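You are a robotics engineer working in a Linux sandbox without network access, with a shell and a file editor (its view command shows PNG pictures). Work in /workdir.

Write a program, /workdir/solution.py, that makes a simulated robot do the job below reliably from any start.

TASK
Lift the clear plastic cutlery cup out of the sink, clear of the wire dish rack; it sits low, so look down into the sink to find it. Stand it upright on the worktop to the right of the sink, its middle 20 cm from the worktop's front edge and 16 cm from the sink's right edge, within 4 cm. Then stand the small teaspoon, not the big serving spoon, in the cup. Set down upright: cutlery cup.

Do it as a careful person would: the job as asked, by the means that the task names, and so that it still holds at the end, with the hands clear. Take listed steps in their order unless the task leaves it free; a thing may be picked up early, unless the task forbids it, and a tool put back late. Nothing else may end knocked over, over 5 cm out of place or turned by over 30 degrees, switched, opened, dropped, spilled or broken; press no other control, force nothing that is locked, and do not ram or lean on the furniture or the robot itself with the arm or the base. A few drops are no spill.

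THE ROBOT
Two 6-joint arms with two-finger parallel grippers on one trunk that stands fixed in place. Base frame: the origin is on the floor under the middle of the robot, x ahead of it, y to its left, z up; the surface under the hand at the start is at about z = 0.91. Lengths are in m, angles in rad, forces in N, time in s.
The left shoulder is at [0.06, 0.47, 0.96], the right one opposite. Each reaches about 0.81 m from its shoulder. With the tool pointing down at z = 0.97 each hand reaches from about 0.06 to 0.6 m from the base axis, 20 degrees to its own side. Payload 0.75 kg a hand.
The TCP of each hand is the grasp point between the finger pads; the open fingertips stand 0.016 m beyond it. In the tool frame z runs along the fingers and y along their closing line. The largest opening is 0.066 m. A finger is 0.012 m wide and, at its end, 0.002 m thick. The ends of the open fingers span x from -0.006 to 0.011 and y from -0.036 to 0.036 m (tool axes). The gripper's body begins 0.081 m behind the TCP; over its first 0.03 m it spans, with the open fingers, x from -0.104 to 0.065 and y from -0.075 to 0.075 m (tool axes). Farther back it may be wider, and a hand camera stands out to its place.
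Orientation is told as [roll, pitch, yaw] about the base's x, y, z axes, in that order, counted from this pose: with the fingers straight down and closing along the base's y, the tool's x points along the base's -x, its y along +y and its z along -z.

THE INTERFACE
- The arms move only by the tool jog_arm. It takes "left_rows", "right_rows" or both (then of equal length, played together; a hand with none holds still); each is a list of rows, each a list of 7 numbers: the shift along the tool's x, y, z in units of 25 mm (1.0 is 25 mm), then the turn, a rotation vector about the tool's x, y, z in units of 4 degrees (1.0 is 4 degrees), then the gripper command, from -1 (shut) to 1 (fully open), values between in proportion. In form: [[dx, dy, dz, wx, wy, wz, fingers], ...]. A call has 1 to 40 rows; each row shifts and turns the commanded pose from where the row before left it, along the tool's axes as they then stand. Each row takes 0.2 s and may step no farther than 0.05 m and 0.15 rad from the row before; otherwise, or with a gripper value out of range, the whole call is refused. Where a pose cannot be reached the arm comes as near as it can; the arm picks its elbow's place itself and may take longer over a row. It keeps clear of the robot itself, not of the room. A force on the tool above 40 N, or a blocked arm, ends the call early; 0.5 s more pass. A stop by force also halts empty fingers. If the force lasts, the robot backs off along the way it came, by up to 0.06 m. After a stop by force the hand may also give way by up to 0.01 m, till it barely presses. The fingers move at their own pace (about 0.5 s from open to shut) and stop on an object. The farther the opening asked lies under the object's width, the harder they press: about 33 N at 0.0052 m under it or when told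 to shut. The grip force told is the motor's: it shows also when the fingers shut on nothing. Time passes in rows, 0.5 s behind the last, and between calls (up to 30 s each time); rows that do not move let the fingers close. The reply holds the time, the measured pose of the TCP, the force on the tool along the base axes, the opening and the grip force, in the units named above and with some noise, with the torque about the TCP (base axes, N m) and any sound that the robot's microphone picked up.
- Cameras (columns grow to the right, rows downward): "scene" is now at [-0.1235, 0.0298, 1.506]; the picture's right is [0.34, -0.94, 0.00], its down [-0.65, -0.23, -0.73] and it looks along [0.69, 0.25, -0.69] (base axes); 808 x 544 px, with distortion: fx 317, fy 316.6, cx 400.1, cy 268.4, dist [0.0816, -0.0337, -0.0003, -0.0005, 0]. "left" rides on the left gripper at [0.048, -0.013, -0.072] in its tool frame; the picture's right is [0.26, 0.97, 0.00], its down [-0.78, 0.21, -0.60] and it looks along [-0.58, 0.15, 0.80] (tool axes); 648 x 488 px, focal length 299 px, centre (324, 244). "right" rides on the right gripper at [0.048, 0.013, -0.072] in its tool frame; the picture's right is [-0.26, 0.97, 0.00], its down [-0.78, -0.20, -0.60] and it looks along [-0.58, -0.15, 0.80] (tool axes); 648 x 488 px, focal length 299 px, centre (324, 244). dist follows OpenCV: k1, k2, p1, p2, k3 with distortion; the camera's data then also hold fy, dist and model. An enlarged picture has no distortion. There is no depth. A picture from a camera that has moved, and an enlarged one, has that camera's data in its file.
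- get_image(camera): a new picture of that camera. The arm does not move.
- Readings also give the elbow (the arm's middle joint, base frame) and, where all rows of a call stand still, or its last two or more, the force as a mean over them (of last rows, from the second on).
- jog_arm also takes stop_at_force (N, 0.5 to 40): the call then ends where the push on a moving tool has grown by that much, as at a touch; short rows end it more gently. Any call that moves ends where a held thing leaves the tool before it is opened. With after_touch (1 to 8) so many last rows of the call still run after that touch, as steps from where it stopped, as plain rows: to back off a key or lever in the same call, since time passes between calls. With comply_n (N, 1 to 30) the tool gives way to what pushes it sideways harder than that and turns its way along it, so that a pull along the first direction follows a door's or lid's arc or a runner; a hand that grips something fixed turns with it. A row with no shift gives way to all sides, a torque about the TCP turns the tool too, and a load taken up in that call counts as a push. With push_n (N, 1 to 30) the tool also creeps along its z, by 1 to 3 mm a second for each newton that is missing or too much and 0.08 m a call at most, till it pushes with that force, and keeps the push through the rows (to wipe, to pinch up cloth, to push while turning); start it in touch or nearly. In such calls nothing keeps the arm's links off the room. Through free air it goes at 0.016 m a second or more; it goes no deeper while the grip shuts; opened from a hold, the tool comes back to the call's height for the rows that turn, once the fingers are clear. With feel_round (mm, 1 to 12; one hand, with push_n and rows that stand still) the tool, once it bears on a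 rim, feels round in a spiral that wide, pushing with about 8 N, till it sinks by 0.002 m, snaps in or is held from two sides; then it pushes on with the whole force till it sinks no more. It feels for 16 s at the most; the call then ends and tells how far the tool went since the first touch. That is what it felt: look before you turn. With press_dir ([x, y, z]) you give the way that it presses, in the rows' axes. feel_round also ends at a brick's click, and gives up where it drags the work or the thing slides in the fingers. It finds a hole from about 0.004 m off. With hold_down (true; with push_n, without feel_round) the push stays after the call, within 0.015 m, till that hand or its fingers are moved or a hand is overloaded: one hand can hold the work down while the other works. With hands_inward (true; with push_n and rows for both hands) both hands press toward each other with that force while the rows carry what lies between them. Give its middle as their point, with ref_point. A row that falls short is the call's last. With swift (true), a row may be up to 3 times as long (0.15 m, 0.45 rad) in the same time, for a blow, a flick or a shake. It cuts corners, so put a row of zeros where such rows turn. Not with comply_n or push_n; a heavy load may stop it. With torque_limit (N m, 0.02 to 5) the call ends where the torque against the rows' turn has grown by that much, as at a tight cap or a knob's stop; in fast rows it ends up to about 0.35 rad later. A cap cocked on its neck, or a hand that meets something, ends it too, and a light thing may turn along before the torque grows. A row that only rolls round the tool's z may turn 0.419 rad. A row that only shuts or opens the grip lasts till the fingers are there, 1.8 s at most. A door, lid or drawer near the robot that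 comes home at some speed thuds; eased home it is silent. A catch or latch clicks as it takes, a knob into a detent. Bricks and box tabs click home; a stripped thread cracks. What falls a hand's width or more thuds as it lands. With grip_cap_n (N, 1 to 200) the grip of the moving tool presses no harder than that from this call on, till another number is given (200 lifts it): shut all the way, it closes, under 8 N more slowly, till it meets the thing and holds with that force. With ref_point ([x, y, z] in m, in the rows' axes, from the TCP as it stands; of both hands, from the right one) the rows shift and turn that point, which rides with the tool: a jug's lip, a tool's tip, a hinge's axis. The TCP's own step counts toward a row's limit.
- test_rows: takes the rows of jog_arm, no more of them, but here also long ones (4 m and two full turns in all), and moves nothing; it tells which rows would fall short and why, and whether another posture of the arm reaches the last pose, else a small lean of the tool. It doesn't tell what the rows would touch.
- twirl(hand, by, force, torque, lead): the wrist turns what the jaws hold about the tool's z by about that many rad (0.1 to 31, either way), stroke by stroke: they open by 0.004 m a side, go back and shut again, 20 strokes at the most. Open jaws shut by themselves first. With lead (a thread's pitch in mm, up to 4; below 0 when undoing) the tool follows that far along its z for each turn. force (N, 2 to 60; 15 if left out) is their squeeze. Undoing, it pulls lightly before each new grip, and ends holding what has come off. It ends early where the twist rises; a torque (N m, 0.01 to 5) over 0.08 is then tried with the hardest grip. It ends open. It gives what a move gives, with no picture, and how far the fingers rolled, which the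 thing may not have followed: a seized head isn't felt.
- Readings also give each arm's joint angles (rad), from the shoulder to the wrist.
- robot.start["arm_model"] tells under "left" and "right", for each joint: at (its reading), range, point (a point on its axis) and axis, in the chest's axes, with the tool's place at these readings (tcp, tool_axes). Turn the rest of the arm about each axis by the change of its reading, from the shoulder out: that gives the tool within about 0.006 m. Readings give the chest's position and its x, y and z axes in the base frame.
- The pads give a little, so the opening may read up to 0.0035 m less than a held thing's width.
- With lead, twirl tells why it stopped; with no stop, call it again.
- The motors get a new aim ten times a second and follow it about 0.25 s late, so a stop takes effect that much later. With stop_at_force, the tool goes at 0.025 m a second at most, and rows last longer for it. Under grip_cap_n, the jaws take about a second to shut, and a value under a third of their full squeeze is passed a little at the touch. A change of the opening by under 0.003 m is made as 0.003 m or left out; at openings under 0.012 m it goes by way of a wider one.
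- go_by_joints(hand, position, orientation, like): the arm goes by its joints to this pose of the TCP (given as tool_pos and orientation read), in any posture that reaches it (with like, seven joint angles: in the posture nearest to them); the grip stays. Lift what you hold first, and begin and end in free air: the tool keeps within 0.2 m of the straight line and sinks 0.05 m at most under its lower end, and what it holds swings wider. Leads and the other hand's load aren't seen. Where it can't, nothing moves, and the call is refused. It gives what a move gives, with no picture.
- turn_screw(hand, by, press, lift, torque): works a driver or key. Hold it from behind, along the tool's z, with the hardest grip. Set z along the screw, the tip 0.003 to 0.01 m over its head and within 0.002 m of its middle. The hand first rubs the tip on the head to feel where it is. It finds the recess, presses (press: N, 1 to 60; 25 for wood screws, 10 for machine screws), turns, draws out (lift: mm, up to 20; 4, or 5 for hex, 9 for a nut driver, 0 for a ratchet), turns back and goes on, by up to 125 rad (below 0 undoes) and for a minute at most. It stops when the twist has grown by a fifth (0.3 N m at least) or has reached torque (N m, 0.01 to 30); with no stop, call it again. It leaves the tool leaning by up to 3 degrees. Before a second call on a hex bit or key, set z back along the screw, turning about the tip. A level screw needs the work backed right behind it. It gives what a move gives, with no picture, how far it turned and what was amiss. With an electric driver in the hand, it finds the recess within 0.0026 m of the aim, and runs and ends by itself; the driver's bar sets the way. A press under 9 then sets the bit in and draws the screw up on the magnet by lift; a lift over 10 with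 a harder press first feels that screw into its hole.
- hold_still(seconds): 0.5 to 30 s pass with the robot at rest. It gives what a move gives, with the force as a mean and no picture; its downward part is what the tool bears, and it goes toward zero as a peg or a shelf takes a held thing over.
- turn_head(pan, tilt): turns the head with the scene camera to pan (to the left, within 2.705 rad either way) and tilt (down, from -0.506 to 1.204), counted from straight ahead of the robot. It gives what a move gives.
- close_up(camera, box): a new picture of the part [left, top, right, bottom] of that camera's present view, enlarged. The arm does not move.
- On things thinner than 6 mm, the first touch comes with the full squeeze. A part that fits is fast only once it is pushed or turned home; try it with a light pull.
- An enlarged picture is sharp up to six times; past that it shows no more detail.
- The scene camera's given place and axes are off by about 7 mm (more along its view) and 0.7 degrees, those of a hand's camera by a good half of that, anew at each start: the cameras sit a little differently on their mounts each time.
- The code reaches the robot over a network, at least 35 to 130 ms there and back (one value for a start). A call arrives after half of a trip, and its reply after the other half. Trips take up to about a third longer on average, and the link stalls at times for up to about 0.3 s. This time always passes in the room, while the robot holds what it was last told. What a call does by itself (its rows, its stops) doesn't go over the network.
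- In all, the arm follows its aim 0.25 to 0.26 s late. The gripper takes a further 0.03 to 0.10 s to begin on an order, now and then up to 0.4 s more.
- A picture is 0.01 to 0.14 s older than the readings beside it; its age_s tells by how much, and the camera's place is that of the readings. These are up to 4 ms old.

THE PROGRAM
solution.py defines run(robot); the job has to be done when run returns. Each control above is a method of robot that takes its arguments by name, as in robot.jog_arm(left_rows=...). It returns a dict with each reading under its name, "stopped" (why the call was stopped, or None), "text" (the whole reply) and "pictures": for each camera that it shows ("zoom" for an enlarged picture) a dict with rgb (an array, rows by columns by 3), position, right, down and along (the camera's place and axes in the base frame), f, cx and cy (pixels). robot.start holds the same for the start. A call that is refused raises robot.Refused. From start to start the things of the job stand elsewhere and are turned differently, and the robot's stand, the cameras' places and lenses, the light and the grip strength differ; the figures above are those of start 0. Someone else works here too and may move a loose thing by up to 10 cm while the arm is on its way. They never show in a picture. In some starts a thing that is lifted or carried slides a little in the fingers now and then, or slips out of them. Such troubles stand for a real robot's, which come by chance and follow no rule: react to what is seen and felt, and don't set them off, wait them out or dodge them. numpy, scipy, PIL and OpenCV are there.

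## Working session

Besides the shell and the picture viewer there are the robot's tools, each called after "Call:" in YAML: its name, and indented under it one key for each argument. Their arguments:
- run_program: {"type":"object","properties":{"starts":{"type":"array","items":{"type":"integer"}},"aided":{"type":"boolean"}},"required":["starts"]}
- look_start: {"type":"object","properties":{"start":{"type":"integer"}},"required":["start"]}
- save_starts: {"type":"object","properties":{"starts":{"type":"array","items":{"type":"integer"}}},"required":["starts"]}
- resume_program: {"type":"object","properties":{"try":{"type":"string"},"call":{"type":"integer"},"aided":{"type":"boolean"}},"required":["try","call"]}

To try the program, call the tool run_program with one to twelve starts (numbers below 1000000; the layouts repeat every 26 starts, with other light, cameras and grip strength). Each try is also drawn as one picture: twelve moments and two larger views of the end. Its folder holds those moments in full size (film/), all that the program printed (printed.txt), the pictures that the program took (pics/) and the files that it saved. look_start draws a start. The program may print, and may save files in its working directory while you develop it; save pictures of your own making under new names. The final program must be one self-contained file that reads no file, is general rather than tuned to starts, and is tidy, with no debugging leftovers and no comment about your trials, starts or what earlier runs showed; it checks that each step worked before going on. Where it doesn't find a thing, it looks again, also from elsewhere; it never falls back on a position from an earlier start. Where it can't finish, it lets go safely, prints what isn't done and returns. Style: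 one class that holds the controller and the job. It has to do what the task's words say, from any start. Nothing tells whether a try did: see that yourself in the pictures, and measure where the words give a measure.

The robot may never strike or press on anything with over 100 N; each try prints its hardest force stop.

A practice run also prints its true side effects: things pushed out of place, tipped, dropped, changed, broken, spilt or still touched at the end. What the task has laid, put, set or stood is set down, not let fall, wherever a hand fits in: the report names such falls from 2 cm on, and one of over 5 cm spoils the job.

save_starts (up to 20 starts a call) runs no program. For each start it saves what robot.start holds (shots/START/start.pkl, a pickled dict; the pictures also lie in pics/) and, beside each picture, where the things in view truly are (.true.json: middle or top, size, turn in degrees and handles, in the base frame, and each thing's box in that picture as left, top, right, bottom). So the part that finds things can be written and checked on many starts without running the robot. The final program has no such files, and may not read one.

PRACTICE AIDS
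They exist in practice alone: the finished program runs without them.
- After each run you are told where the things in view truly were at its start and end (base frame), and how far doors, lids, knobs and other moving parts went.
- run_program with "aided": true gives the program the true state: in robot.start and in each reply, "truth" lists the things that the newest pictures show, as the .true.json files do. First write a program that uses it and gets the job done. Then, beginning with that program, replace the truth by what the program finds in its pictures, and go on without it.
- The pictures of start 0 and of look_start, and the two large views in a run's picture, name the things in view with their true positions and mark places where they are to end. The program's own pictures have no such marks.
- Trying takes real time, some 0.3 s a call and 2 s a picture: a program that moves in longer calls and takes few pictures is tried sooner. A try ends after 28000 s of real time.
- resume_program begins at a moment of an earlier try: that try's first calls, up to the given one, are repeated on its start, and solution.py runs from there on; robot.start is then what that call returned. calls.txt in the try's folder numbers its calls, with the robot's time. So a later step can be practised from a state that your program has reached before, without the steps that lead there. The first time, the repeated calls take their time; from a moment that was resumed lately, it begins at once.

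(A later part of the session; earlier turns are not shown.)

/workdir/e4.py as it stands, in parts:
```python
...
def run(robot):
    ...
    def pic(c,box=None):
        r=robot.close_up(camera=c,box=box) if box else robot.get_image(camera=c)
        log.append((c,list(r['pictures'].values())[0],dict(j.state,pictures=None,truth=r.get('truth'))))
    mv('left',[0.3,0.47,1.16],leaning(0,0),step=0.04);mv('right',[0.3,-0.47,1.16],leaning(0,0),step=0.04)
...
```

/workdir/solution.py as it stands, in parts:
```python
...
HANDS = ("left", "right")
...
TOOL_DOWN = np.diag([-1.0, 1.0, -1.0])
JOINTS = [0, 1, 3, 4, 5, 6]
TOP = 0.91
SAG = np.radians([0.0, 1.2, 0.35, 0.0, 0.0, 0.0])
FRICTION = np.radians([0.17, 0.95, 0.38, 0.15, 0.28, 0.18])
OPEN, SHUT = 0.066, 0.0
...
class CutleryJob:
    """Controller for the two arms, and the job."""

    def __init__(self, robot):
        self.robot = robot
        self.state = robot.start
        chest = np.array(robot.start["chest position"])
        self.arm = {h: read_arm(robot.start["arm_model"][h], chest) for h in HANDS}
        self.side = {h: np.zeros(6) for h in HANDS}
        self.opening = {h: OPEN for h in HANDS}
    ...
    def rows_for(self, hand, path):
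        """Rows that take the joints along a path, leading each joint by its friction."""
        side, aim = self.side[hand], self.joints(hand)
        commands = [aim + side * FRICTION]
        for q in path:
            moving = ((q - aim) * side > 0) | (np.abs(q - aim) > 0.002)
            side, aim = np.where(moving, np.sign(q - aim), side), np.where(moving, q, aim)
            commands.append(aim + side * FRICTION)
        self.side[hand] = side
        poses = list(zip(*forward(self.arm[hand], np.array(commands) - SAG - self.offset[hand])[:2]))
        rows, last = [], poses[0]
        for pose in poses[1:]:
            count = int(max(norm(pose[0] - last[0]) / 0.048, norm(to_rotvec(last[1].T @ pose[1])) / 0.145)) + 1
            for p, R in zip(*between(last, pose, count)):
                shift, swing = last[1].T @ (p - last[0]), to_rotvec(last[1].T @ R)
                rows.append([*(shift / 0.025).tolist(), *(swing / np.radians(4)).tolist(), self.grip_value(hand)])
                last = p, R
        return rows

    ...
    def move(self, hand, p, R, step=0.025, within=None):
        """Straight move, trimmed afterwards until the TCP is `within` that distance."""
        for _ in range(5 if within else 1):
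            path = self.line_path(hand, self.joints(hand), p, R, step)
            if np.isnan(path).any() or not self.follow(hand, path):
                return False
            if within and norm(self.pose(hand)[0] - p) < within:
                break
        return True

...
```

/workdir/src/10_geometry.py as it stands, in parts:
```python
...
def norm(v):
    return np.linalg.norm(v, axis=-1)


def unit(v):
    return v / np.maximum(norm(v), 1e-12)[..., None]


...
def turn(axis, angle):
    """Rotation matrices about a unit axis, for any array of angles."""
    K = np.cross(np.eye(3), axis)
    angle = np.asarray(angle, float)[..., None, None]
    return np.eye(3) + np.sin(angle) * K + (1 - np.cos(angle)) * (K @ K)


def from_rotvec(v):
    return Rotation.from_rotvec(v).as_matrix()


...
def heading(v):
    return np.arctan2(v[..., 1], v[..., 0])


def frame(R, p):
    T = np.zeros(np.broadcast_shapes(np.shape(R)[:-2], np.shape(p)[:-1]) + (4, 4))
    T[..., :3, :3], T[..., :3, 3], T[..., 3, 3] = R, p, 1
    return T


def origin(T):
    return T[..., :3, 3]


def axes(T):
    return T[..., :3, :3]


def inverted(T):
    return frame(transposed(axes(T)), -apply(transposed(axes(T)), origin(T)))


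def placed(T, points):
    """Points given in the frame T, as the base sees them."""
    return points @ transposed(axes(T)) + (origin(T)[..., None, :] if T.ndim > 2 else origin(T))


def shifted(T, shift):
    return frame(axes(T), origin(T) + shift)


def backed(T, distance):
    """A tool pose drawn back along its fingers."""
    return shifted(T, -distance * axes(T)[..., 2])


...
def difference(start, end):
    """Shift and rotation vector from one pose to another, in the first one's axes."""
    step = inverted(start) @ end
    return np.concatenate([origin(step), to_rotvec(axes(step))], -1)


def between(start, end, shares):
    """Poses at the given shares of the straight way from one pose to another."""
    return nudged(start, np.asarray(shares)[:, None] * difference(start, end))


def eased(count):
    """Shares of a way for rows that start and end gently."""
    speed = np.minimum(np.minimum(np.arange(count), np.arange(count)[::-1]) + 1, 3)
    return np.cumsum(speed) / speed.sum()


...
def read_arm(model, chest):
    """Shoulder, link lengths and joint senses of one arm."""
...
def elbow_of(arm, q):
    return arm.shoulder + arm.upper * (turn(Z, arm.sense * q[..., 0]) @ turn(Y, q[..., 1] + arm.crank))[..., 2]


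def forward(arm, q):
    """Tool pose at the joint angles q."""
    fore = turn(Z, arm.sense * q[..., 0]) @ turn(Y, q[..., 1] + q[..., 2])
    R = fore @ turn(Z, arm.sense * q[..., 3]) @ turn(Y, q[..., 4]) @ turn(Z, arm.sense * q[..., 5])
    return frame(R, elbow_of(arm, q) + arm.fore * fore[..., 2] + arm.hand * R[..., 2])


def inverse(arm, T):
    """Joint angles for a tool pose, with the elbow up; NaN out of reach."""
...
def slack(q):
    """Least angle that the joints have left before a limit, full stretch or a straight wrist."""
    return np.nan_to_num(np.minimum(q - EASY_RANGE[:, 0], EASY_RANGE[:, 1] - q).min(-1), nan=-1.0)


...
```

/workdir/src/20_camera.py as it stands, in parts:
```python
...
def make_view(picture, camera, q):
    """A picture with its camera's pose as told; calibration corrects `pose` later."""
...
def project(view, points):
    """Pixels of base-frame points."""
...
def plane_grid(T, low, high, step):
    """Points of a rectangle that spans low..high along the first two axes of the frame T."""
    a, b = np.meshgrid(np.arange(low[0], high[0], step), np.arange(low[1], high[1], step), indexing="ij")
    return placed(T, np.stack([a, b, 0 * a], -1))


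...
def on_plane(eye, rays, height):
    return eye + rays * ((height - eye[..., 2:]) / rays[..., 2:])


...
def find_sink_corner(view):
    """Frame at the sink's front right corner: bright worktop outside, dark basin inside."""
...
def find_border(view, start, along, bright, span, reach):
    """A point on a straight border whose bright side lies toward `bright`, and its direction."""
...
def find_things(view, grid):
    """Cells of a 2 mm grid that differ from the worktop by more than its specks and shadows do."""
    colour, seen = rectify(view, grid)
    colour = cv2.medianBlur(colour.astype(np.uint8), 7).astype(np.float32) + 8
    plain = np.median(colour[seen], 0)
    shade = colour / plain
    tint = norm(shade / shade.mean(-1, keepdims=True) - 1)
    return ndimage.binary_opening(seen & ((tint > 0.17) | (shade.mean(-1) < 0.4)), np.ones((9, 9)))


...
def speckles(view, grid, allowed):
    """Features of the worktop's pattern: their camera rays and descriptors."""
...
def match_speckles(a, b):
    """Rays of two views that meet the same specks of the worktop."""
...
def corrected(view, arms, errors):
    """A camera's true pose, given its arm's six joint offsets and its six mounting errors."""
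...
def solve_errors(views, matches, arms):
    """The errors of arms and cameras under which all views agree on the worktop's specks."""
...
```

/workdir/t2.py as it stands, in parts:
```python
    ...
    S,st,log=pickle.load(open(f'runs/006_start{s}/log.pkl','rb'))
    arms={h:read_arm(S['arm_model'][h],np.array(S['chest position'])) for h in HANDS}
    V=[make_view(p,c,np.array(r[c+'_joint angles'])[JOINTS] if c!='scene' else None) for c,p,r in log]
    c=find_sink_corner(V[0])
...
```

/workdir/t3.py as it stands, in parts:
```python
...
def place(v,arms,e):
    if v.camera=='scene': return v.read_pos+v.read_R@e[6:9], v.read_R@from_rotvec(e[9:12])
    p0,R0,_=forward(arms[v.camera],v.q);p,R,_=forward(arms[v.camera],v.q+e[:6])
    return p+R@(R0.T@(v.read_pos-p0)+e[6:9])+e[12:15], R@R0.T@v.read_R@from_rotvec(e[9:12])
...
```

```bash
cd /workdir && cat > src/40_grasps.py <<'EOF'


# ------------------------------------------------------- grasps and places

def cup_grasps():
    """Pinches of the three walls without the hook, leaning within the wall's plane."""
    grasps, costs, walls = [], [], []
    for (wall, middle), lean, flip in itertools.product(((0, 0.0), (-90, 0.0), (90, 0.013)),
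                                                        np.radians(np.arange(-48, 49, 8)), (0, np.pi)):
        face = frame(turn(Z, np.radians(wall)), 0) @ frame(turn(X, -CUP_TAPER), [middle, CUP_HALF, CUP_HEIGHT])
        grasps.append(face @ frame(turn(Y, -lean) @ turn(Z, flip) @ TOOL_DOWN, [0.008 * np.sin(lean), 0, -0.013]))
        costs.append(0.3 * lean ** 2 + 8 * middle)
        walls.append(wall)
    return Record(poses=np.array(grasps), costs=np.array(costs), walls=np.array(walls))


def spoon_grasps():
    """Pinches across the handle with the fingertips on the worktop, leaning along the handle."""
    grasps, costs = [], []
    for along, lean, flip in itertools.product((-0.046, -0.02), np.radians(np.arange(-45, 46, 9)), (0, np.pi)):
        R = turn(Y, -lean) @ turn(Z, flip) @ TOOL_DOWN
        grasps.append(frame(R, [along, 0, 0.005 * abs(np.sin(lean))] - R @ FINGERTIP))
        costs.append(0.4 * lean ** 2 + 4 * (along + 0.046))
    return Record(poses=np.array(grasps), costs=np.array(costs))


def upright(points, count):
    """Every one of the points with every one of so many headings."""
    headings = turn(Z, np.arange(count) * 2 * np.pi / count)
    return frame(headings, np.reshape(points, (-1, 1, 3))).reshape(-1, 4, 4)


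def standing_in(cup):
    """Poses of the spoon with the tip of its bowl on the middle of the cup's floor."""
    tip = upright(origin(cup) + CUP_FLOOR * Z, 24)
    return np.concatenate([tip @ frame(turn(Y, np.pi / 2 + lean), 0) @ frame(np.eye(3), [-SPOON_HALF, 0, -0.008])
                           for lean in np.radians([8, 17])])
EOF
cat > src/50_control.py <<'EOF'


# ----------------------------------------------------------------- the job

class CutleryJob:
    """Controller for the two arms, and the job."""

    AREA = (-0.14, -0.72), (0.42, 0.10)

    def __init__(self, robot):
        self.robot = robot
        self.state = robot.start
        chest = np.array(robot.start["chest position"])
        self.arms = {h: read_arm(robot.start["arm_model"][h], chest) for h in HANDS}
        self.errors = {camera: np.zeros(12) for camera in (*HANDS, "scene")}
        self.mount = {h: inverted(self.tool(h)) @ make_view(robot.start["pictures"][h], h, None).told for h in HANDS}
        self.leading = {h: np.zeros(6) for h in HANDS}
        self.opening = {h: OPEN for h in HANDS}
        self.load = {h: None for h in HANDS}
        self.cup_grasps, self.spoon_grasps = cup_grasps(), spoon_grasps()
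        self.sink = self.edge = self.things = self.goal = self.cup = self.spoon = None

    # ------------------------------------------------------------- motion

    def readings(self, hand):
        return np.array(self.state[hand + "_joint angles"])[JOINTS]

    def joints(self, hand):
        return self.readings(hand) + self.errors[hand][:6]

    def tool(self, hand):
        return forward(self.arms[hand], self.joints(hand))

    def rows_for(self, hand, path):
        """Rows that take the joints along a path, leading each joint by its friction."""
        side, aim = self.leading[hand], self.joints(hand)
        commands = [aim + side * FRICTION]
        for q in path:
            moving = ((q - aim) * side > 0) | (np.abs(q - aim) > 0.002)
            side, aim = np.where(moving, np.sign(q - aim), side), np.where(moving, q, aim)
            commands.append(aim + side * FRICTION)
        self.leading[hand] = side
        poses = forward(self.arms[hand], np.array(commands) - SAG - self.errors[hand][:6])
        rows = []
        for start, end in zip(poses, poses[1:]):
            change = difference(start, end)
            count = int(max(norm(change[:3]) / 0.048, norm(change[3:]) / 0.145)) + 1
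            parts = between(start, end, np.linspace(0, 1, count + 1))
            rows += list(difference(parts[:-1], parts[1:]) / np.repeat([0.025, np.radians(4)], 3))
        return rows

    def jog(self, hand, rows):
        """Play rows with the fingers as set; False if the robot ended them early."""
        fingers = 2 * self.opening[hand] / OPEN - 1
        for first in range(0, len(rows), 40):
            batch = [[*map(float, row), fingers] for row in rows[first:first + 40]]
            self.state = self.robot.jog_arm(**{hand + "_rows": batch})
            if self.state["stopped"]:
                print("STOPPED", self.state["stopped"])
                return False
        return True

    def grip(self, hand, opening):
        self.opening[hand] = opening
        self.jog(hand, np.zeros((2, 6)))
        return self.state[hand + "_opening"]

    def shares(self, hand, end, step):
        change = difference(self.tool(hand), end)
        return eased(int(max(norm(change[:3]), 0.25 * norm(change[3:])) / step) + 2)

    def move(self, hand, pose, step=0.02, within=None):
        """Straight move, trimmed afterwards until the TCP is `within` that distance."""
        for _ in range(4 if within else 1):
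            path = inverse(self.arms[hand], between(self.tool(hand), pose, self.shares(hand, pose, step)))
            if not self.smooth(hand, path) or not self.jog(hand, self.rows_for(hand, path)):
                return False
            if within and norm(origin(self.tool(hand)) - origin(pose)) < within:
                break
        return True

    def smooth(self, hand, path):
        return bool((np.abs(np.diff([self.joints(hand), *path], axis=0)) < 0.6).all())

    def travel(self, hand, pose, step=0.035):
        """Move through free air: straight if that is clear, else by the joints in a rising arc."""
        start, end = self.joints(hand), inverse(self.arms[hand], pose)
        if np.isnan(end).any():
            return False
        paths = [inverse(self.arms[hand], between(self.tool(hand), pose, self.shares(hand, pose, step)))]
        for rise in (0, 0.08, 0.16, 0.3, 0.45, 0.65):
            t = eased(int(max(len(paths[0]), np.abs(end - start).max() / 0.15) + 16 * rise) + 1)[:, None]
            paths.append(start + t * (end - start) - rise * np.minimum(1, 4 * np.minimum(t, 1 - t)) * np.eye(6)[1])
        ends = np.array([start, end])
        if slack(paths[0]).min() < min(0.1, slack(ends).min() - 0.03) or not self.smooth(hand, paths[0]):
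            del paths[0]
        room = np.array([self.clearance(hand, path, self.cup).min() for path in paths])
        wanted = min(0.025, self.clearance(hand, ends, self.cup).min() - 0.004, room.max())
        print("travel", hand, room.round(3), round(wanted, 3))
        return wanted > 0 and self.jog(hand, self.rows_for(hand, paths[np.argmax(room >= wanted)]))

    def parking(self, hand):
        shoulder = self.arms[hand].shoulder
        outward = turn(Z, 0.4 * np.sign(shoulder[1]))
        return frame(outward @ TOOL_DOWN, shoulder * [1, 1, 0] + outward @ [0.25, 0, TOP + 0.24])

    def park(self, hand):
        parked = norm(origin(self.tool(hand)) - origin(self.parking(hand))) < 0.03
        return parked or self.travel(hand, self.parking(hand))

    # ----------------------------------------------------------- planning

    def above_worktop(self, points):
        """Distance from the worktop and from the sink's walls."""
        local = placed(inverted(self.sink), points)
        return gap(local[..., :2].min(-1), local[..., 2])

    def from_things(self, points, cup):
        """Distance from what stands on the worktop."""
        local = placed(inverted(self.sink), points)
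        cells = np.clip((local[..., :2] - self.AREA[0]) / 0.002, 0, np.array(self.things.shape) - 1).astype(int)
        room = np.minimum(gap(self.things[cells[..., 0], cells[..., 1]], local[..., 2] - 0.10),
                          self.edge + CLUTTER - local[..., 0])
        if cup is None:
            return room
        local = points - origin(cup)
        return np.minimum(room, gap(np.abs(norm(local[..., :2]) - 0.052) - 0.008, local[..., 2] - CUP_HEIGHT))

    def clearance(self, hand, q, cup, touching=False):
        """Least distance of hand, forearm and load from the room; `touching` frees the fingertips."""
        arm = self.arms[hand]
        tools = forward(arm, q)
        wrist = origin(backed(tools, arm.hand))[:, None]
        links = np.concatenate([wrist + 0.04 * axes(tools)[:, None, :, 2],
                                wrist + np.linspace(0, 0.6, 4)[:, None] * (elbow_of(arm, q)[:, None] - wrist)], 1)
        load = [] if self.load[hand] is None else [self.load[hand]]
        points = np.concatenate([links, placed(tools, np.concatenate([BODY, *load, FINGERS]))], 1)
        worktop = self.above_worktop(points)
        if touching:
            worktop[:, -len(FINGERS):] = 1
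        room = np.minimum(worktop, self.from_things(points, cup))
        room[:, :links.shape[1]] -= 0.04
        return room.min(1)

    def ease(self, hand, pose_sets, cup, touching=False):
        """How comfortably the arm takes all poses of a set: 1 is ample, 0 and less impossible."""
        q = inverse(self.arms[hand], np.array(pose_sets))
        score = np.minimum(slack(q).min(0) / 0.3, 1)
        for postures in q:
            able = score > 0
            score[able] = np.minimum(score[able], self.clearance(hand, postures[able], cup, touching) / 0.025)
        return score

    def grasp_ease(self, hand, grasps, poses, rise, cup=None):
        """Ease of each grasp (columns) on a thing at each pose (rows), with the ways in and out."""
        tools = poses[:, None] @ grasps.poses
        score = self.ease(hand, [tools, backed(tools, 0.07), shifted(tools, rise * Z)], cup, touching=True)
        return np.where(score > 0, score / (1 + grasps.costs), -1)

    def viewpoint(self, hand, target, distance, swing=0.0, roam=0.0):
        """A comfortable tool pose from which the hand camera looks down on a point.

        With `roam` it may aim that far beside it, so as to see as much open worktop as it can.
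        """
        count, random = 4000, np.random.default_rng(0)
        noise = random.normal(size=(6, count))
        sight = unit(np.array([-0.3, 0.0, 1.0]))
        yaw = heading(target - self.arms[hand].shoulder) + swing + 0.7 * noise[0]
        R = from_rotvec(random.normal(size=(count, 3)) * [0.3, 0.3, 0]) @ turn(Z, yaw) @ TOOL_DOWN
        aims = target + roam * noise[1:4].T * [1, 1, 0]
        eyes = aims - (distance + 0.04 * noise[4])[:, None] * (R @ sight)
        tools = frame(R, eyes - R @ origin(self.mount[hand]))
        cost = (np.arccos(-(R @ sight)[:, 2]) / 0.3) ** 2 + (noise[[0, 1, 2, 4] if roam else [0, 4]] ** 2).sum(0)
        if roam:
            around = np.array([[x, y, 0.016] for x in (-0.02, 0.004, 0.025) for y in (-0.05, 0, 0.05)])
            spots = on_plane(eyes[:, None], placed(tools, around) - eyes[:, None], TOP)
            u, v, _ = np.moveaxis(placed(inverted(self.sink), spots), -1, 0)
            cost += 2.0 * ((u < self.edge) | (u > 0.35) | ((u > 0) & (v > 0))).sum(1)
        able = self.ease(hand, [tools, shifted(tools, -0.025 * Z)], self.cup)
        cost += 10 * (1 - able)
        return tools[np.where(able > 0.3, cost, np.inf).argmin()] if able.max() > 0.3 else None

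    def spots(self, low, high):
        """Free points of the worktop within a rectangle in the sink's frame."""
        points = plane_grid(self.sink, low, high, 0.03).reshape(-1, 3)
        return points[self.from_things(points, None) > 0.09]

    def best_transfer(self, picks, puts, targets, bonus=0.0):
        """The hand, grasp and target with the most ease at both ends."""
        scores = np.array([np.minimum(picks[hand], puts[hand]) for hand in HANDS])
        scores = np.where(scores > 0, scores + 0.1 * np.array([picks[h] + puts[h] for h in HANDS]) + bonus, -9)
        h, t, g = np.unravel_index(scores.argmax(), scores.shape)
        return Record(hand=HANDS[h], grasp=g, target=targets[t], ease=min(picks[HANDS[h]][0, g], puts[HANDS[h]][t, g]))

    @staticmethod
    def onward(rests, ends):
        """For each resting pose, the most ease with which some hand takes the thing from there to its end."""
        return np.max([np.minimum(rests[hand], ends[hand].max(0)).max(1) for hand in HANDS], 0)

    def plan_cup(self):
        """Straight to the goal if an arm can, else to a place from which one can."""
        grasps, rise = self.cup_grasps, max(TOP - origin(self.cup)[2], 0) + 0.025
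        picks = {h: self.grasp_ease(h, grasps, self.cup[None], rise) for h in HANDS}
        if rise > 0.05:
            inward = np.radians(grasps.walls) + heading(axes(self.cup)[:, 0]) - heading(axes(self.sink)[:, 0])
            picks = {h: np.where(np.cos(inward) > 0.7, picks[h], -1) for h in HANDS}
        goals = upright(self.goal, 36)
        ends = {h: self.grasp_ease(h, grasps, goals, 0.025) for h in HANDS}
        direct = self.best_transfer(picks, ends, goals)
        if direct.ease > 0.45:
            return direct
        points = self.spots((self.edge + 0.06, -0.25), (0.1, 0.03))
        local = placed(inverted(self.sink), points)
        points = points[(local[:, :2].min(1) < -0.05) & (self.from_spoon(points) > 0.075)]
        stops = upright(points, 12)
        rests = {h: self.grasp_ease(h, grasps, stops, 0.025) for h in HANDS}
        onward = self.onward(rests, ends)[:, None]
        local = placed(inverted(self.sink), origin(stops))
        footing = np.minimum(np.minimum(-local[:, :2].min(1), local[:, 0] - self.edge), 0.09)[:, None]
        staged = self.best_transfer(picks, {h: np.minimum(rests[h], onward) for h in HANDS}, stops, 5 * footing)
        return staged if staged.ease > direct.ease + 0.15 else direct

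    def from_spoon(self, points):
        if self.spoon is None:
            return np.ones(len(points))
        x, y, _ = placed(inverted(self.spoon), points).T
        return np.hypot(np.maximum(np.abs(x) - SPOON_HALF, 0), y)

    def plan_spoon(self, cup):
        """Into the cup if an arm can and the spoon leaves it room, else to a place from which one can."""
        grasps, goals = self.spoon_grasps, standing_in(cup)
        ends = {h: self.grasp_ease(h, grasps, goals, CUP_HEIGHT + 0.02, cup) for h in HANDS}
        picks = {h: self.grasp_ease(h, grasps, self.spoon[None], 0.04, cup) for h in HANDS}
        direct = self.best_transfer(picks, ends, goals)
        direct.final = True
        if self.from_spoon(origin(cup)[None])[0] < 0.085 and cup is not self.cup:
            direct.ease = -1
        if direct.ease > 0.3:
            return direct
        points = self.spots((self.edge + 0.09, -0.5), (0.12, -0.2))
        stops = upright(points[norm(points - origin(cup)) > 0.18], 12)
        rests = {h: self.grasp_ease(h, grasps, stops, 0.04, cup) for h in HANDS}
        onward = self.onward(rests, ends)[:, None]
        picks = {h: self.grasp_ease(h, grasps, self.spoon[None], 0.04, self.cup) for h in HANDS}
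        way = norm(origin(stops) - origin(self.spoon))[:, None]
        staged = self.best_transfer(picks, {h: np.minimum(rests[h], onward) for h in HANDS}, stops, -0.3 * way)
        staged.final = False
        return staged if staged.ease > direct.ease + 0.1 else direct

    # ------------------------------------------------------------ looking

    def picture(self, camera, box=None):
        """A new picture, or an enlarged part of one, with its camera's pose corrected."""
        if camera in HANDS:
            self.state = self.robot.hold_still(seconds=0.5)
        if box is None:
            picture = self.robot.get_image(camera=camera)["pictures"][camera]
        else:
            picture = self.robot.close_up(camera=camera, box=box)["pictures"]["zoom"]
        view = make_view(picture, camera, self.readings(camera) if camera in HANDS else None)
        view.pose = corrected(view, self.arms, self.errors)
        return view

    def zoom(self, points):
        """The scene camera's enlarged picture of some points."""
        pixels = project(self.overview, np.reshape(points, (-1, 3)))
        size = np.array(self.overview.rgb.shape[1::-1])
        half = size * np.clip((np.ptp(pixels, axis=0) / size).max(), 1 / 6, 1) / 2
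        middle = np.clip((pixels.min(0) + pixels.max(0)) / 2, half, size - half)
        return self.picture("scene", [int(k) for k in (*(middle - half), *(middle + half))])

    def survey(self):
        """Find the sink and the worktop's front edge with the scene camera, and map what stands about."""
        for pan, tilt in ((0.0, 0.8), (0.3, 0.9), (-0.3, 0.7)):
            self.robot.turn_head(pan=pan, tilt=tilt)
            self.overview = self.picture("scene")
            self.sink = find_sink_corner(self.overview)
            if self.sink is None:
                continue
            away, left, _ = axes(self.sink).T
            edge = find_border(self.overview, origin(self.sink), left, away, (-0.5, 0.1), (-0.22, -0.03))
            if edge is not None:
                self.edge = (edge.point - origin(self.sink)) @ away
                return self.map_worktop()
        return None

    def map_worktop(self):
        grid = plane_grid(self.sink, *self.AREA, 0.002)
        view = self.zoom(grid[::len(grid) - 1, ::grid.shape[1] - 1])
        u, v, _ = np.moveaxis(placed(inverted(self.sink), grid), -1, 0)
        things = find_things(view, grid) & (u > self.edge + 0.04) & (v < -0.02)
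        self.things = 0.002 * (ndimage.distance_transform_edt(~things) - ndimage.distance_transform_edt(things)
                               if things.any() else np.full(things.shape, 500))
        return view

    def calibrate(self):
        """Find the arms' joint offsets and the cameras' mounting errors from views of the worktop."""
        grid = plane_grid(self.sink, (self.edge + 0.02, -0.5), (0.33, 0.25), 0.001)
        u, v, _ = np.moveaxis(placed(inverted(self.sink), grid), -1, 0)
        open_top = (u < -0.015) | (v < -0.015)
        views = [self.zoom(placed(self.sink, np.array([[-0.14, -0.36, 0], [0.25, 0.04, 0], [-0.14, 0.04, 0]])))]
        for hand, across in (("right", -0.25), ("left", -0.12)):
            target = placed(self.sink, np.array([0.03, across, 0]))
            for swing, distance in ((-0.8, 0.27), (0.0, 0.21), (0.0, 0.31), (0.8, 0.25)):
                pose = self.viewpoint(hand, target, distance, swing, roam=0.06)
                if pose is not None and self.travel(hand, pose):
                    views.append(self.picture(hand))
            self.park(hand)
        specks = [speckles(view, grid, open_top) for view in views]
        matches = {(i, j): match_speckles(specks[i], specks[j]) for j in range(len(views)) for i in range(j)}
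        matches = {pair: rays for pair, rays in matches.items() if rays is not None}
        print("matches", sorted(matches))
        self.errors = solve_errors(views, matches, self.arms)
        for view in (self.overview, *views):
            view.pose = corrected(view, self.arms, self.errors)
        return views

    def measure_goal(self, views):
        """Settle the sink's frame and the front edge from calibrated views, and with them the cup's place."""
        corner, (away, left, _) = origin(self.sink), axes(self.sink).T
        borders = [find_border(self.overview, corner, *lie) for lie in (
            (away, -left, (0.04, 0.34), (-0.04, 0.05)), (left, -away, (0.04, 0.34), (-0.04, 0.05)))]
        if None not in borders:
            side, front = borders
            R = turn(Z, heading(side.way + np.cross(front.way, Z)))
            self.sink = frame(R, side.point + R[:, 0] * ((front.point - side.point) @ R[:, 0]))
        corner, (away, left, _) = origin(self.sink), axes(self.sink).T
        overhead = [view for view in views if (origin(view.pose) - corner) @ away > self.edge + 0.02]
        edges = [find_border(view, corner, left, away, (-0.5, 0.2), (self.edge - 0.02, self.edge + 0.06))
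                 for view in overhead]
        edges = [(edge.point - corner) @ away for edge in edges if edge is not None]
        print("edges", self.edge, edges)
        if edges:
            self.edge = np.median(edges)
        self.goal = placed(self.sink, np.array([self.edge + FROM_EDGE, -FROM_SINK, 0]))
EOF
cat > p1.py <<'EOF'
# offline planner test on all layouts
import glob,json,pickle,time
exec(''.join(open(f).read() for f in sorted(glob.glob('src/*.py'))))
np.set_printoptions(suppress=True,linewidth=200,precision=3)
class R_: pass
def setup(s):
    r=R_();r.start=pickle.load(open(f'shots/{s}/start.pkl','rb'));j=CutleryJob(r);T={}
    for f in glob.glob(f'shots/{s}/pics/*.true.json'):
        for t in json.load(open(f))['things']:
            if 'centre' in t: T[t['name']]=t
    st=(np.array(T['cutlery cup']['centre'])-[0.468,0.162,0.709])*[1,1,0]
    j.sink=frame(np.eye(3),st+[0.369,0.075,TOP]);j.edge=-0.119;j.goal=st+[.45,-.087,TOP]
    g=plane_grid(j.sink,*j.AREA,0.002)-st
    j.things=np.minimum(np.minimum(norm(g[...,:2]-[.61,-.23])-.045,norm(g[...,:2]-[.68,-.26])-.05),norm(g[...,:2]-[.65,-.41])-.09)
    j.cup=frame(turn(Z,np.radians(-5)),st+[.467,.169,.655]);sp=T['teaspoon'];j.spoon=frame(turn(Z,np.radians(sp['yaw'])),[*sp['centre'][:2],TOP])
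    return j,st
def show(p,G,st,kind):
    g=G.poses[p.grasp]
    return '%s e%.2f lean%3.0f %s -> %s yaw%4.0f'%(p.hand[0],p.ease,np.degrees(np.arcsin(g[0 if kind=='s' or G.walls[p.grasp]==0 else 1,2])),origin(g)[0].round(2) if kind=='s' else G.walls[p.grasp],(origin(p.target)-st)[:2].round(2),np.degrees(heading(axes(p.target)[:,0])))
if __name__=='__main__':
  for s in range(26):
    j,st=setup(s);t=time.time();o=[]
    p=j.plan_spoon(frame(np.eye(3),j.goal))
    if not p.final: o.append('SP '+show(p,j.spoon_grasps,st,'s'));j.spoon=p.target
    for k in range(3):
        p=j.plan_cup();o.append('C '+show(p,j.cup_grasps,st,'c'));j.cup=p.target
        if norm(origin(j.cup)-j.goal)<1e-3: break
    p=j.plan_spoon(j.cup);o.append('IN '+show(p,j.spoon_grasps,st,'s')+str(p.final))
    print(s,st[:2].round(2),'%.1fs'%(time.time()-t),' | '.join(o))
EOF
python3 p1.py
```

```text
0 [0. 0.] 1.5s SP r e0.66 lean  0 -0.04 -> [ 0.34 -0.24] yaw   0 | C l e0.96 lean -8 0 -> [0.34 0.  ] yaw  90 | C r e0.98 lean 16 0 -> [ 0.45 -0.09] yaw  50 | IN r e0.66 lean 36 -0.05 -> [ 0.45 -0.09] yaw -15True
1 [0. 0.] 2.0s C l e0.96 lean -8 0 -> [0.34 0.  ] yaw  90 | C r e0.98 lean 16 0 -> [ 0.45 -0.09] yaw  50 | IN l e-1.00 lean-45 -0.03 -> [ 0.45 -0.09] yaw 180True
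2 [ 0.05 -0.05] 1.3s SP r e0.66 lean 27 -0.06 -> [ 0.46 -0.27] yaw   0 | C l e0.39 lean  8 0 -> [0.31 0.1 ] yaw  60 | C r e0.91 lean 32 0 -> [ 0.45 -0.09] yaw  10 | IN r e0.66 lean 36 -0.05 -> [ 0.45 -0.09] yaw -15True
3 [0.  0.2] 0.1s C l e1.00 lean  0 0 -> [ 0.45 -0.09] yaw  10 | IN r e0.54 lean 27 -0.06 -> [ 0.45 -0.09] yaw  75True
4 [0. 0.] 1.4s SP r e0.66 lean -9 -0.05 -> [ 0.34 -0.24] yaw   0 | C l e0.96 lean -8 0 -> [0.34 0.  ] yaw  90 | C r e0.98 lean 16 0 -> [ 0.45 -0.09] yaw  50 | IN r e0.66 lean 36 -0.05 -> [ 0.45 -0.09] yaw  -0True
5 [0.  0.1] 0.1s C l e0.53 lean-16 0 -> [ 0.45 -0.09] yaw  80 | IN l e0.66 lean 36 -0.05 -> [ 0.45 -0.09] yaw -90True
6 [ 0.  -0.1] 1.7s SP r e0.66 lean  0 -0.04 -> [ 0.46 -0.27] yaw  30 | C l e0.45 lean  8 0 -> [0.31 0.1 ] yaw -30 | C r e0.98 lean 16 -90 -> [ 0.45 -0.09] yaw 180 | IN r e0.66 lean 36 -0.05 -> [ 0.45 -0.09] yaw  -0True
7 [0.1 0.1] 1.0s SP r e0.51 lean-18 -0.04 -> [ 0.4  -0.34] yaw  60 | C l e0.45 lean  8 0 -> [ 0.34 -0.03] yaw   0 | C l e0.83 lean 48 0 -> [ 0.45 -0.09] yaw   0 | IN r e0.51 lean 27 -0.06 -> [ 0.45 -0.09] yaw  60True
8 [0. 0.] 1.0s C l e0.96 lean -8 0 -> [0.34 0.  ] yaw  90 | C r e0.98 lean 16 0 -> [ 0.45 -0.09] yaw  50 | IN r e0.66 lean 36 -0.05 -> [ 0.45 -0.09] yaw  15True
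9 [0.05 0.15] 1.1s SP r e0.66 lean-27 -0.04 -> [ 0.37 -0.27] yaw -60 | C l e0.95 lean  0 0 -> [ 0.34 -0.12] yaw  30 | C l e0.95 lean 24 0 -> [ 0.45 -0.09] yaw   0 | IN l e0.66 lean 36 -0.05 -> [ 0.45 -0.09] yaw  -0True
10 [0.1 0.2] 1.0s SP r e0.66 lean  9 -0.04 -> [ 0.34 -0.3 ] yaw -30 | C l e0.45 lean  8 0 -> [ 0.34 -0.12] yaw   0 | C l e0.95 lean 24 0 -> [ 0.45 -0.09] yaw   0 | IN l e0.66 lean 36 -0.05 -> [ 0.45 -0.09] yaw -75True
11 [0.  0.1] 0.1s C l e0.53 lean-16 0 -> [ 0.45 -0.09] yaw  80 | IN r e0.66 lean 36 -0.05 -> [ 0.45 -0.09] yaw  30True
12 [0. 0.] 1.4s SP r e0.66 lean-18 -0.04 -> [ 0.46 -0.3 ] yaw   0 | C l e0.96 lean -8 0 -> [0.34 0.  ] yaw  90 | C r e0.98 lean 16 0 -> [ 0.45 -0.09] yaw  50 | IN r e0.66 lean 36 -0.05 -> [ 0.45 -0.09] yaw  -0True
13 [0. 0.] 1.4s SP r e0.66 lean  0 -0.04 -> [ 0.43 -0.27] yaw   0 | C l e0.96 lean -8 0 -> [0.34 0.  ] yaw  90 | C r e0.98 lean 16 0 -> [ 0.45 -0.09] yaw  50 | IN r e0.66 lean 36 -0.05 -> [ 0.45 -0.09] yaw  15True
14 [0.  0.2] 0.1s C l e1.00 lean  0 0 -> [ 0.45 -0.09] yaw  10 | IN r e0.54 lean 27 -0.06 -> [ 0.45 -0.09] yaw  75True
15 [0.05 0.05] 1.3s SP r e0.54 lean 27 -0.02 -> [ 0.46 -0.27] yaw   0 | C l e0.84 lean  0 0 -> [ 0.34 -0.03] yaw  30 | C r e0.84 lean 32 90 -> [ 0.45 -0.09] yaw   0 | IN r e0.66 lean 36 -0.05 -> [ 0.45 -0.09] yaw  15True
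16 [0.   0.05] 0.6s C l e0.98 lean -8 0 -> [ 0.34 -0.03] yaw  90 | C r e0.98 lean 16 0 -> [ 0.45 -0.09] yaw  90 | IN r e0.66 lean 36 -0.05 -> [ 0.45 -0.09] yaw  75True
17 [0.1 0.1] 0.6s C l e0.45 lean  8 0 -> [ 0.34 -0.03] yaw   0 | C l e0.83 lean 48 0 -> [ 0.45 -0.09] yaw   0 | IN r e0.52 lean 27 -0.06 -> [ 0.45 -0.09] yaw  60True
18 [0.1 0.1] 0.9s SP r e0.51 lean-36 -0.04 -> [ 0.37 -0.27] yaw 120 | C l e0.45 lean  8 0 -> [ 0.34 -0.03] yaw   0 | C l e0.83 lean 48 0 -> [ 0.45 -0.09] yaw   0 | IN r e0.51 lean 36 -0.05 -> [ 0.45 -0.09] yaw  30True
19 [0.  0.1] 0.1s C l e0.53 lean-16 0 -> [ 0.45 -0.09] yaw  80 | IN r e0.49 lean 27 -0.05 -> [ 0.45 -0.09] yaw  15True
20 [0.1 0.1] 0.5s C l e0.45 lean  8 0 -> [ 0.34 -0.03] yaw   0 | C l e0.83 lean 48 0 -> [ 0.45 -0.09] yaw   0 | IN r e0.52 lean 27 -0.06 -> [ 0.45 -0.09] yaw  60True
21 [0.05 0.05] 0.8s C l e0.84 lean  0 0 -> [ 0.34 -0.03] yaw  30 | C r e0.84 lean 32 90 -> [ 0.45 -0.09] yaw   0 | IN r e0.64 lean 36 -0.05 -> [ 0.45 -0.09] yaw  15True
22 [0.1 0.1] 0.5s C l e0.45 lean  8 0 -> [ 0.34 -0.03] yaw   0 | C l e0.83 lean 48 0 -> [ 0.45 -0.09] yaw   0 | IN r e0.51 lean 36 -0.05 -> [ 0.45 -0.09] yaw  30True
23 [0.1 0.1] 0.9s SP r e0.51 lean-45 -0.04 -> [ 0.34 -0.24] yaw 120 | C l e0.45 lean  8 0 -> [ 0.34 -0.03] yaw   0 | C l e0.83 lean 48 0 -> [ 0.45 -0.09] yaw   0 | IN r e0.51 lean 27 -0.06 -> [ 0.45 -0.09] yaw  60True
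24 [0. 0.] 1.5s SP r e0.66 lean-18 -0.04 -> [ 0.43 -0.27] yaw   0 | C l e0.96 lean -8 0 -> [0.34 0.  ] yaw  90 | C r e0.98 lean 16 0 -> [ 0.45 -0.09] yaw  50 | IN r e0.66 lean 36 -0.05 -> [ 0.45 -0.09] yaw  90True
25 [0.05 0.05] 0.7s C l e0.84 lean  0 0 -> [ 0.34 -0.03] yaw  30 | C r e0.84 lean 32 90 -> [ 0.45 -0.09] yaw   0 | IN r e0.49 lean 27 -0.05 -> [ 0.45 -0.09] yaw  -0True
```

```bash
cd /workdir && python3 - <<'EOF'
s=open('src/40_grasps.py').read()
a=s.index('def spoon_grasps');b=s.index('def upright')
s=s[:a]+'''def spoon_grasps():
    """Pinches across the handle with the fingertips on the worktop, leaning along and across it."""
    grasps, costs = [], []
    for along, lean, cant, flip in itertools.product((-0.046, -0.015), np.radians(np.arange(-45, 46, 15)),
                                                     np.radians([0, -14, 14, -28, 28]), (0, np.pi)):
        R = turn(X, cant) @ turn(Y, -lean) @ turn(Z, flip) @ TOOL_DOWN
        grasps.append(frame(R, [along, 0, 0.005 * abs(np.sin(lean))] - R @ FINGERTIP))
        costs.append(0.4 * lean ** 2 + 2.5 * abs(cant) + 6 * (along + 0.046))
    return Record(poses=np.array(grasps), costs=np.array(costs))


'''+s[b:]
open('src/40_grasps.py','w').write(s)
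EOF
cat > build.sh <<'EOF'
#!/bin/bash
cat src/*.py "$@" > solution.py
EOF
chmod +x build.sh
cat > e5.py <<'EOF'

import pickle
class Dev(CutleryJob):
    log=[]
    def truth(self,name):
        for t in self.tr:
            if t['name']==name and 'centre' in t: return t
    def picture(self,camera,box=None,tag=''):
        rb=self.robot;me=self
        class W:
            def hold_still(s,**k): return rb.hold_still(**k)
            def get_image(s,**k): r=rb.get_image(**k);me.tr=r.get('truth',[]);return r
            def close_up(s,**k): r=rb.close_up(**k);me.tr=r.get('truth',[]);return r
        self.robot=W();v=super().picture(camera,box);self.robot=rb
        v.truth=self.tr;v.tag=self.tag;v.tools={h:self.tool(h) for h in HANDS};v.opening={h:self.state[h+'_opening'] for h in HANDS};v.expect=self.expect
        self.log.append(v);return v
    tag='';expect=None
    def cup_truth(self):
        t=self.truth('cutlery cup')
        if t is None: return None
        return frame(turn(Z,np.radians(t['yaw']+90)),[*t['centre'][:2],t['foot_top_z'][0]])@frame(np.eye(3),[0,0.009,0])
    def spoon_truth(self):
        t=self.truth('teaspoon')
        return None if t is None else frame(turn(Z,np.radians(t['yaw'])),[*t['centre'][:2],TOP])
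    def snap(self,hand,tag,T):
        self.tag=tag;self.expect=T;self.picture(hand)
        self.zoom(origin(T)+np.array([[-.1,-.1,0],[.1,.1,.1]]))
        print('  ',tag,'open',self.state[hand+'_opening'],'F',self.state[hand+'_ft_force'],'exp',origin(T).round(3),[(t['name'][:3],t['centre'],t['yaw'],t['tilt'],t['foot_top_z']) for t in self.tr if t['name'] in('teaspoon','cutlery cup') and 'centre' in t])
    def mv(self,h,T,**k):
        ok=self.move(h,T,**k);d=difference(T,self.tool(h));print('   mv',ok,((origin(self.tool(h))-origin(T))*1e3).round(1),np.degrees(d[3:]).round(1));return ok
    def look(self):
        for h in HANDS: self.park(h)
        self.tag='map';self.map_worktop()
        s=self.spoon_truth();self.spoon=s if s is not None else self.spoon
        c=self.cup_truth();self.cup=c if c is not None else self.cup
    def do_cup(self):
        p=self.plan_cup();h=p.hand;G=self.cup_grasps.poses[p.grasp];print('CUP',h,p.ease,self.cup_grasps.walls[p.grasp],G[:3,2].round(2),origin(p.target).round(3))
        rise=max(TOP-origin(self.cup)[2],0)+0.025;T=self.cup@G
        self.opening[h]=OPEN
        if not self.travel(h,shifted(backed(T,0.07),(rise-0.1 if rise>.1 else 0)*Z)): return False
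        self.mv(h,backed(T,0.07),within=0.003);self.snap(h,'cup hover',self.cup)
        self.grip(h,AJAR);self.mv(h,T,step=0.012,within=0.002);self.grip(h,SHUT);self.snap(h,'cup shut',self.cup)
        ih=inverted(self.tool(h))@self.cup;self.cup=None
        self.mv(h,shifted(T,0.03*Z),step=0.008);self.snap(h,'cup up',self.tool(h)@ih)
        if rise>.05: self.mv(h,shifted(T,rise*Z),step=0.02)
        self.load[h]=placed(ih,np.array([[x,y,0] for x in(-.035,.035) for y in(-.035,.035)]))
        P=p.target@G
        print(self.travel(h,shifted(P,0.025*Z),step=0.025));self.snap(h,'cup over',self.tool(h)@ih)
        self.mv(h,shifted(P,-0.002*Z),step=0.006,within=0.003);self.snap(h,'cup down',self.tool(h)@ih)
        self.grip(h,AJAR);self.load[h]=None;self.cup=p.target
        self.mv(h,backed(P,0.07),step=0.015);self.grip(h,OPEN);self.snap(h,'cup left',self.cup)
        return norm(origin(p.target)-self.goal)<1e-3
    def do_spoon(self,p):
        h=p.hand;G=self.spoon_grasps.poses[p.grasp];print('SPOON',h,p.ease,p.final,G[:3,2].round(2),G[:3,3].round(3),origin(p.target).round(3))
        T=self.spoon@G;self.opening[h]=OPEN
        if not self.travel(h,backed(T,0.07)): return False
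        self.snap(h,'spoon hover',self.spoon)
        s=self.spoon_truth()
        if s is not None and norm(origin(s)-origin(self.spoon))>0.004: print('moved');return False
        self.grip(h,AJAR);self.mv(h,backed(T,0.02),within=0.002);self.mv(h,shifted(T,-0.004*Z),step=0.006);self.grip(h,SHUT);self.snap(h,'spoon shut',self.spoon)
        ih=inverted(self.tool(h))@self.spoon
        self.mv(h,shifted(T,0.04*Z),step=0.012);self.snap(h,'spoon up',self.tool(h)@ih)
        if self.state[h+'_opening']<0.001: self.grip(h,OPEN);return False
        self.load[h]=placed(ih,np.array([[x,0,0] for x in(-.07,0,.04,.07)]))
        P=p.target@inverted(ih)
        print(self.travel(h,shifted(P,(CUP_HEIGHT+.025 if p.final else .04)*Z),step=0.025));self.snap(h,'spoon over',self.tool(h)@ih)
        self.mv(h,P,step=0.012,within=0.003);self.snap(h,'spoon down',self.tool(h)@ih)
        self.grip(h,0.024);self.load[h]=None;self.mv(h,backed(P,0.07),step=0.015);self.grip(h,OPEN);self.snap(h,'spoon left',p.target)
        return True
def run(robot):
    np.set_printoptions(suppress=True,linewidth=200)
    j=Dev(robot)
    try:
        for h in HANDS: j.move(h,j.parking(h),step=0.04)
        j.tag='survey';j.survey();j.tag='cal';V=j.calibrate();j.measure_goal(V)
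        for k,e in j.errors.items(): print(k,np.degrees(e[:6]).round(1),(e[6:9]*1e3).round(1),np.degrees(e[9:]).round(1))
        print('goal',j.goal.round(4),'sink',origin(j.sink).round(4),np.degrees(heading(axes(j.sink)[:,0])).round(2))
        j.tag='sink';j.travel('left',j.viewpoint('left',placed(j.sink,np.array([.13,.13,-.15])),0.33));j.picture('left');j.cup=j.cup_truth()
        for k in range(3):
            j.look();p=j.plan_spoon(frame(np.eye(3),j.goal))
            if p.final or p.ease<=0: break
            j.do_spoon(p)
        for k in range(3):
            done=j.do_cup();j.look()
            if done: break
        for k in range(3):
            p=j.plan_spoon(j.cup)
            if p.ease<=0: break
            ok=j.do_spoon(p);j.look()
            if ok and p.final: break
    finally:
        for v in j.log: v.pose=corrected(v,j.arms,j.errors)
        pickle.dump(dict(log=j.log,arms=j.arms,errors=j.errors,sink=j.sink,edge=j.edge,goal=j.goal,mount=j.mount),open('log.pkl','wb'))
EOF
./build.sh e5.py; python3 -c "exec(open('solution.py').read())"; python3 p1.py | cut -c1-250 | sed -n '1,4p;24p'
```

```text
0 [0. 0.] 2.7s SP r e0.61 lean  0 -0.04 -> [ 0.34 -0.24] yaw   0 | C l e0.96 lean -8 0 -> [0.34 0.  ] yaw  90 | C r e0.98 lean 16 0 -> [ 0.45 -0.09] yaw  50 | IN r e0.60 lean 30 -0.06 -> [ 0.45 -0.09] yaw -15True
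1 [0. 0.] 2.5s SP r e0.43 lean-15 -0.05 -> [ 0.46 -0.27] yaw  90 | C l e0.96 lean -8 0 -> [0.34 0.  ] yaw  90 | C r e0.98 lean 16 0 -> [ 0.45 -0.09] yaw  50 | IN r e0.60 lean 30 -0.06 -> [ 0.45 -0.09] yaw  -0True
2 [ 0.05 -0.05] 2.6s SP r e0.61 lean 30 -0.05 -> [ 0.46 -0.27] yaw  60 | C l e0.39 lean  8 0 -> [0.31 0.1 ] yaw  60 | C r e0.91 lean 32 0 -> [ 0.45 -0.09] yaw  10 | IN r e0.60 lean 30 -0.06 -> [ 0.45 -0.09] yaw -15True
3 [0.  0.2] 0.2s C l e1.00 lean  0 0 -> [ 0.45 -0.09] yaw  10 | IN r e0.54 lean 30 -0.05 -> [ 0.45 -0.09] yaw  75True
23 [0.1 0.1] 1.9s SP r e0.55 lean-45 -0.04 -> [ 0.34 -0.24] yaw 120 | C l e0.45 lean  8 0 -> [ 0.34 -0.03] yaw   0 | C l e0.83 lean 48 0 -> [ 0.45 -0.09] yaw   0 | IN r e0.55 lean 30 -0.06 -> [ 0.45 -0.09] yaw  60True
```

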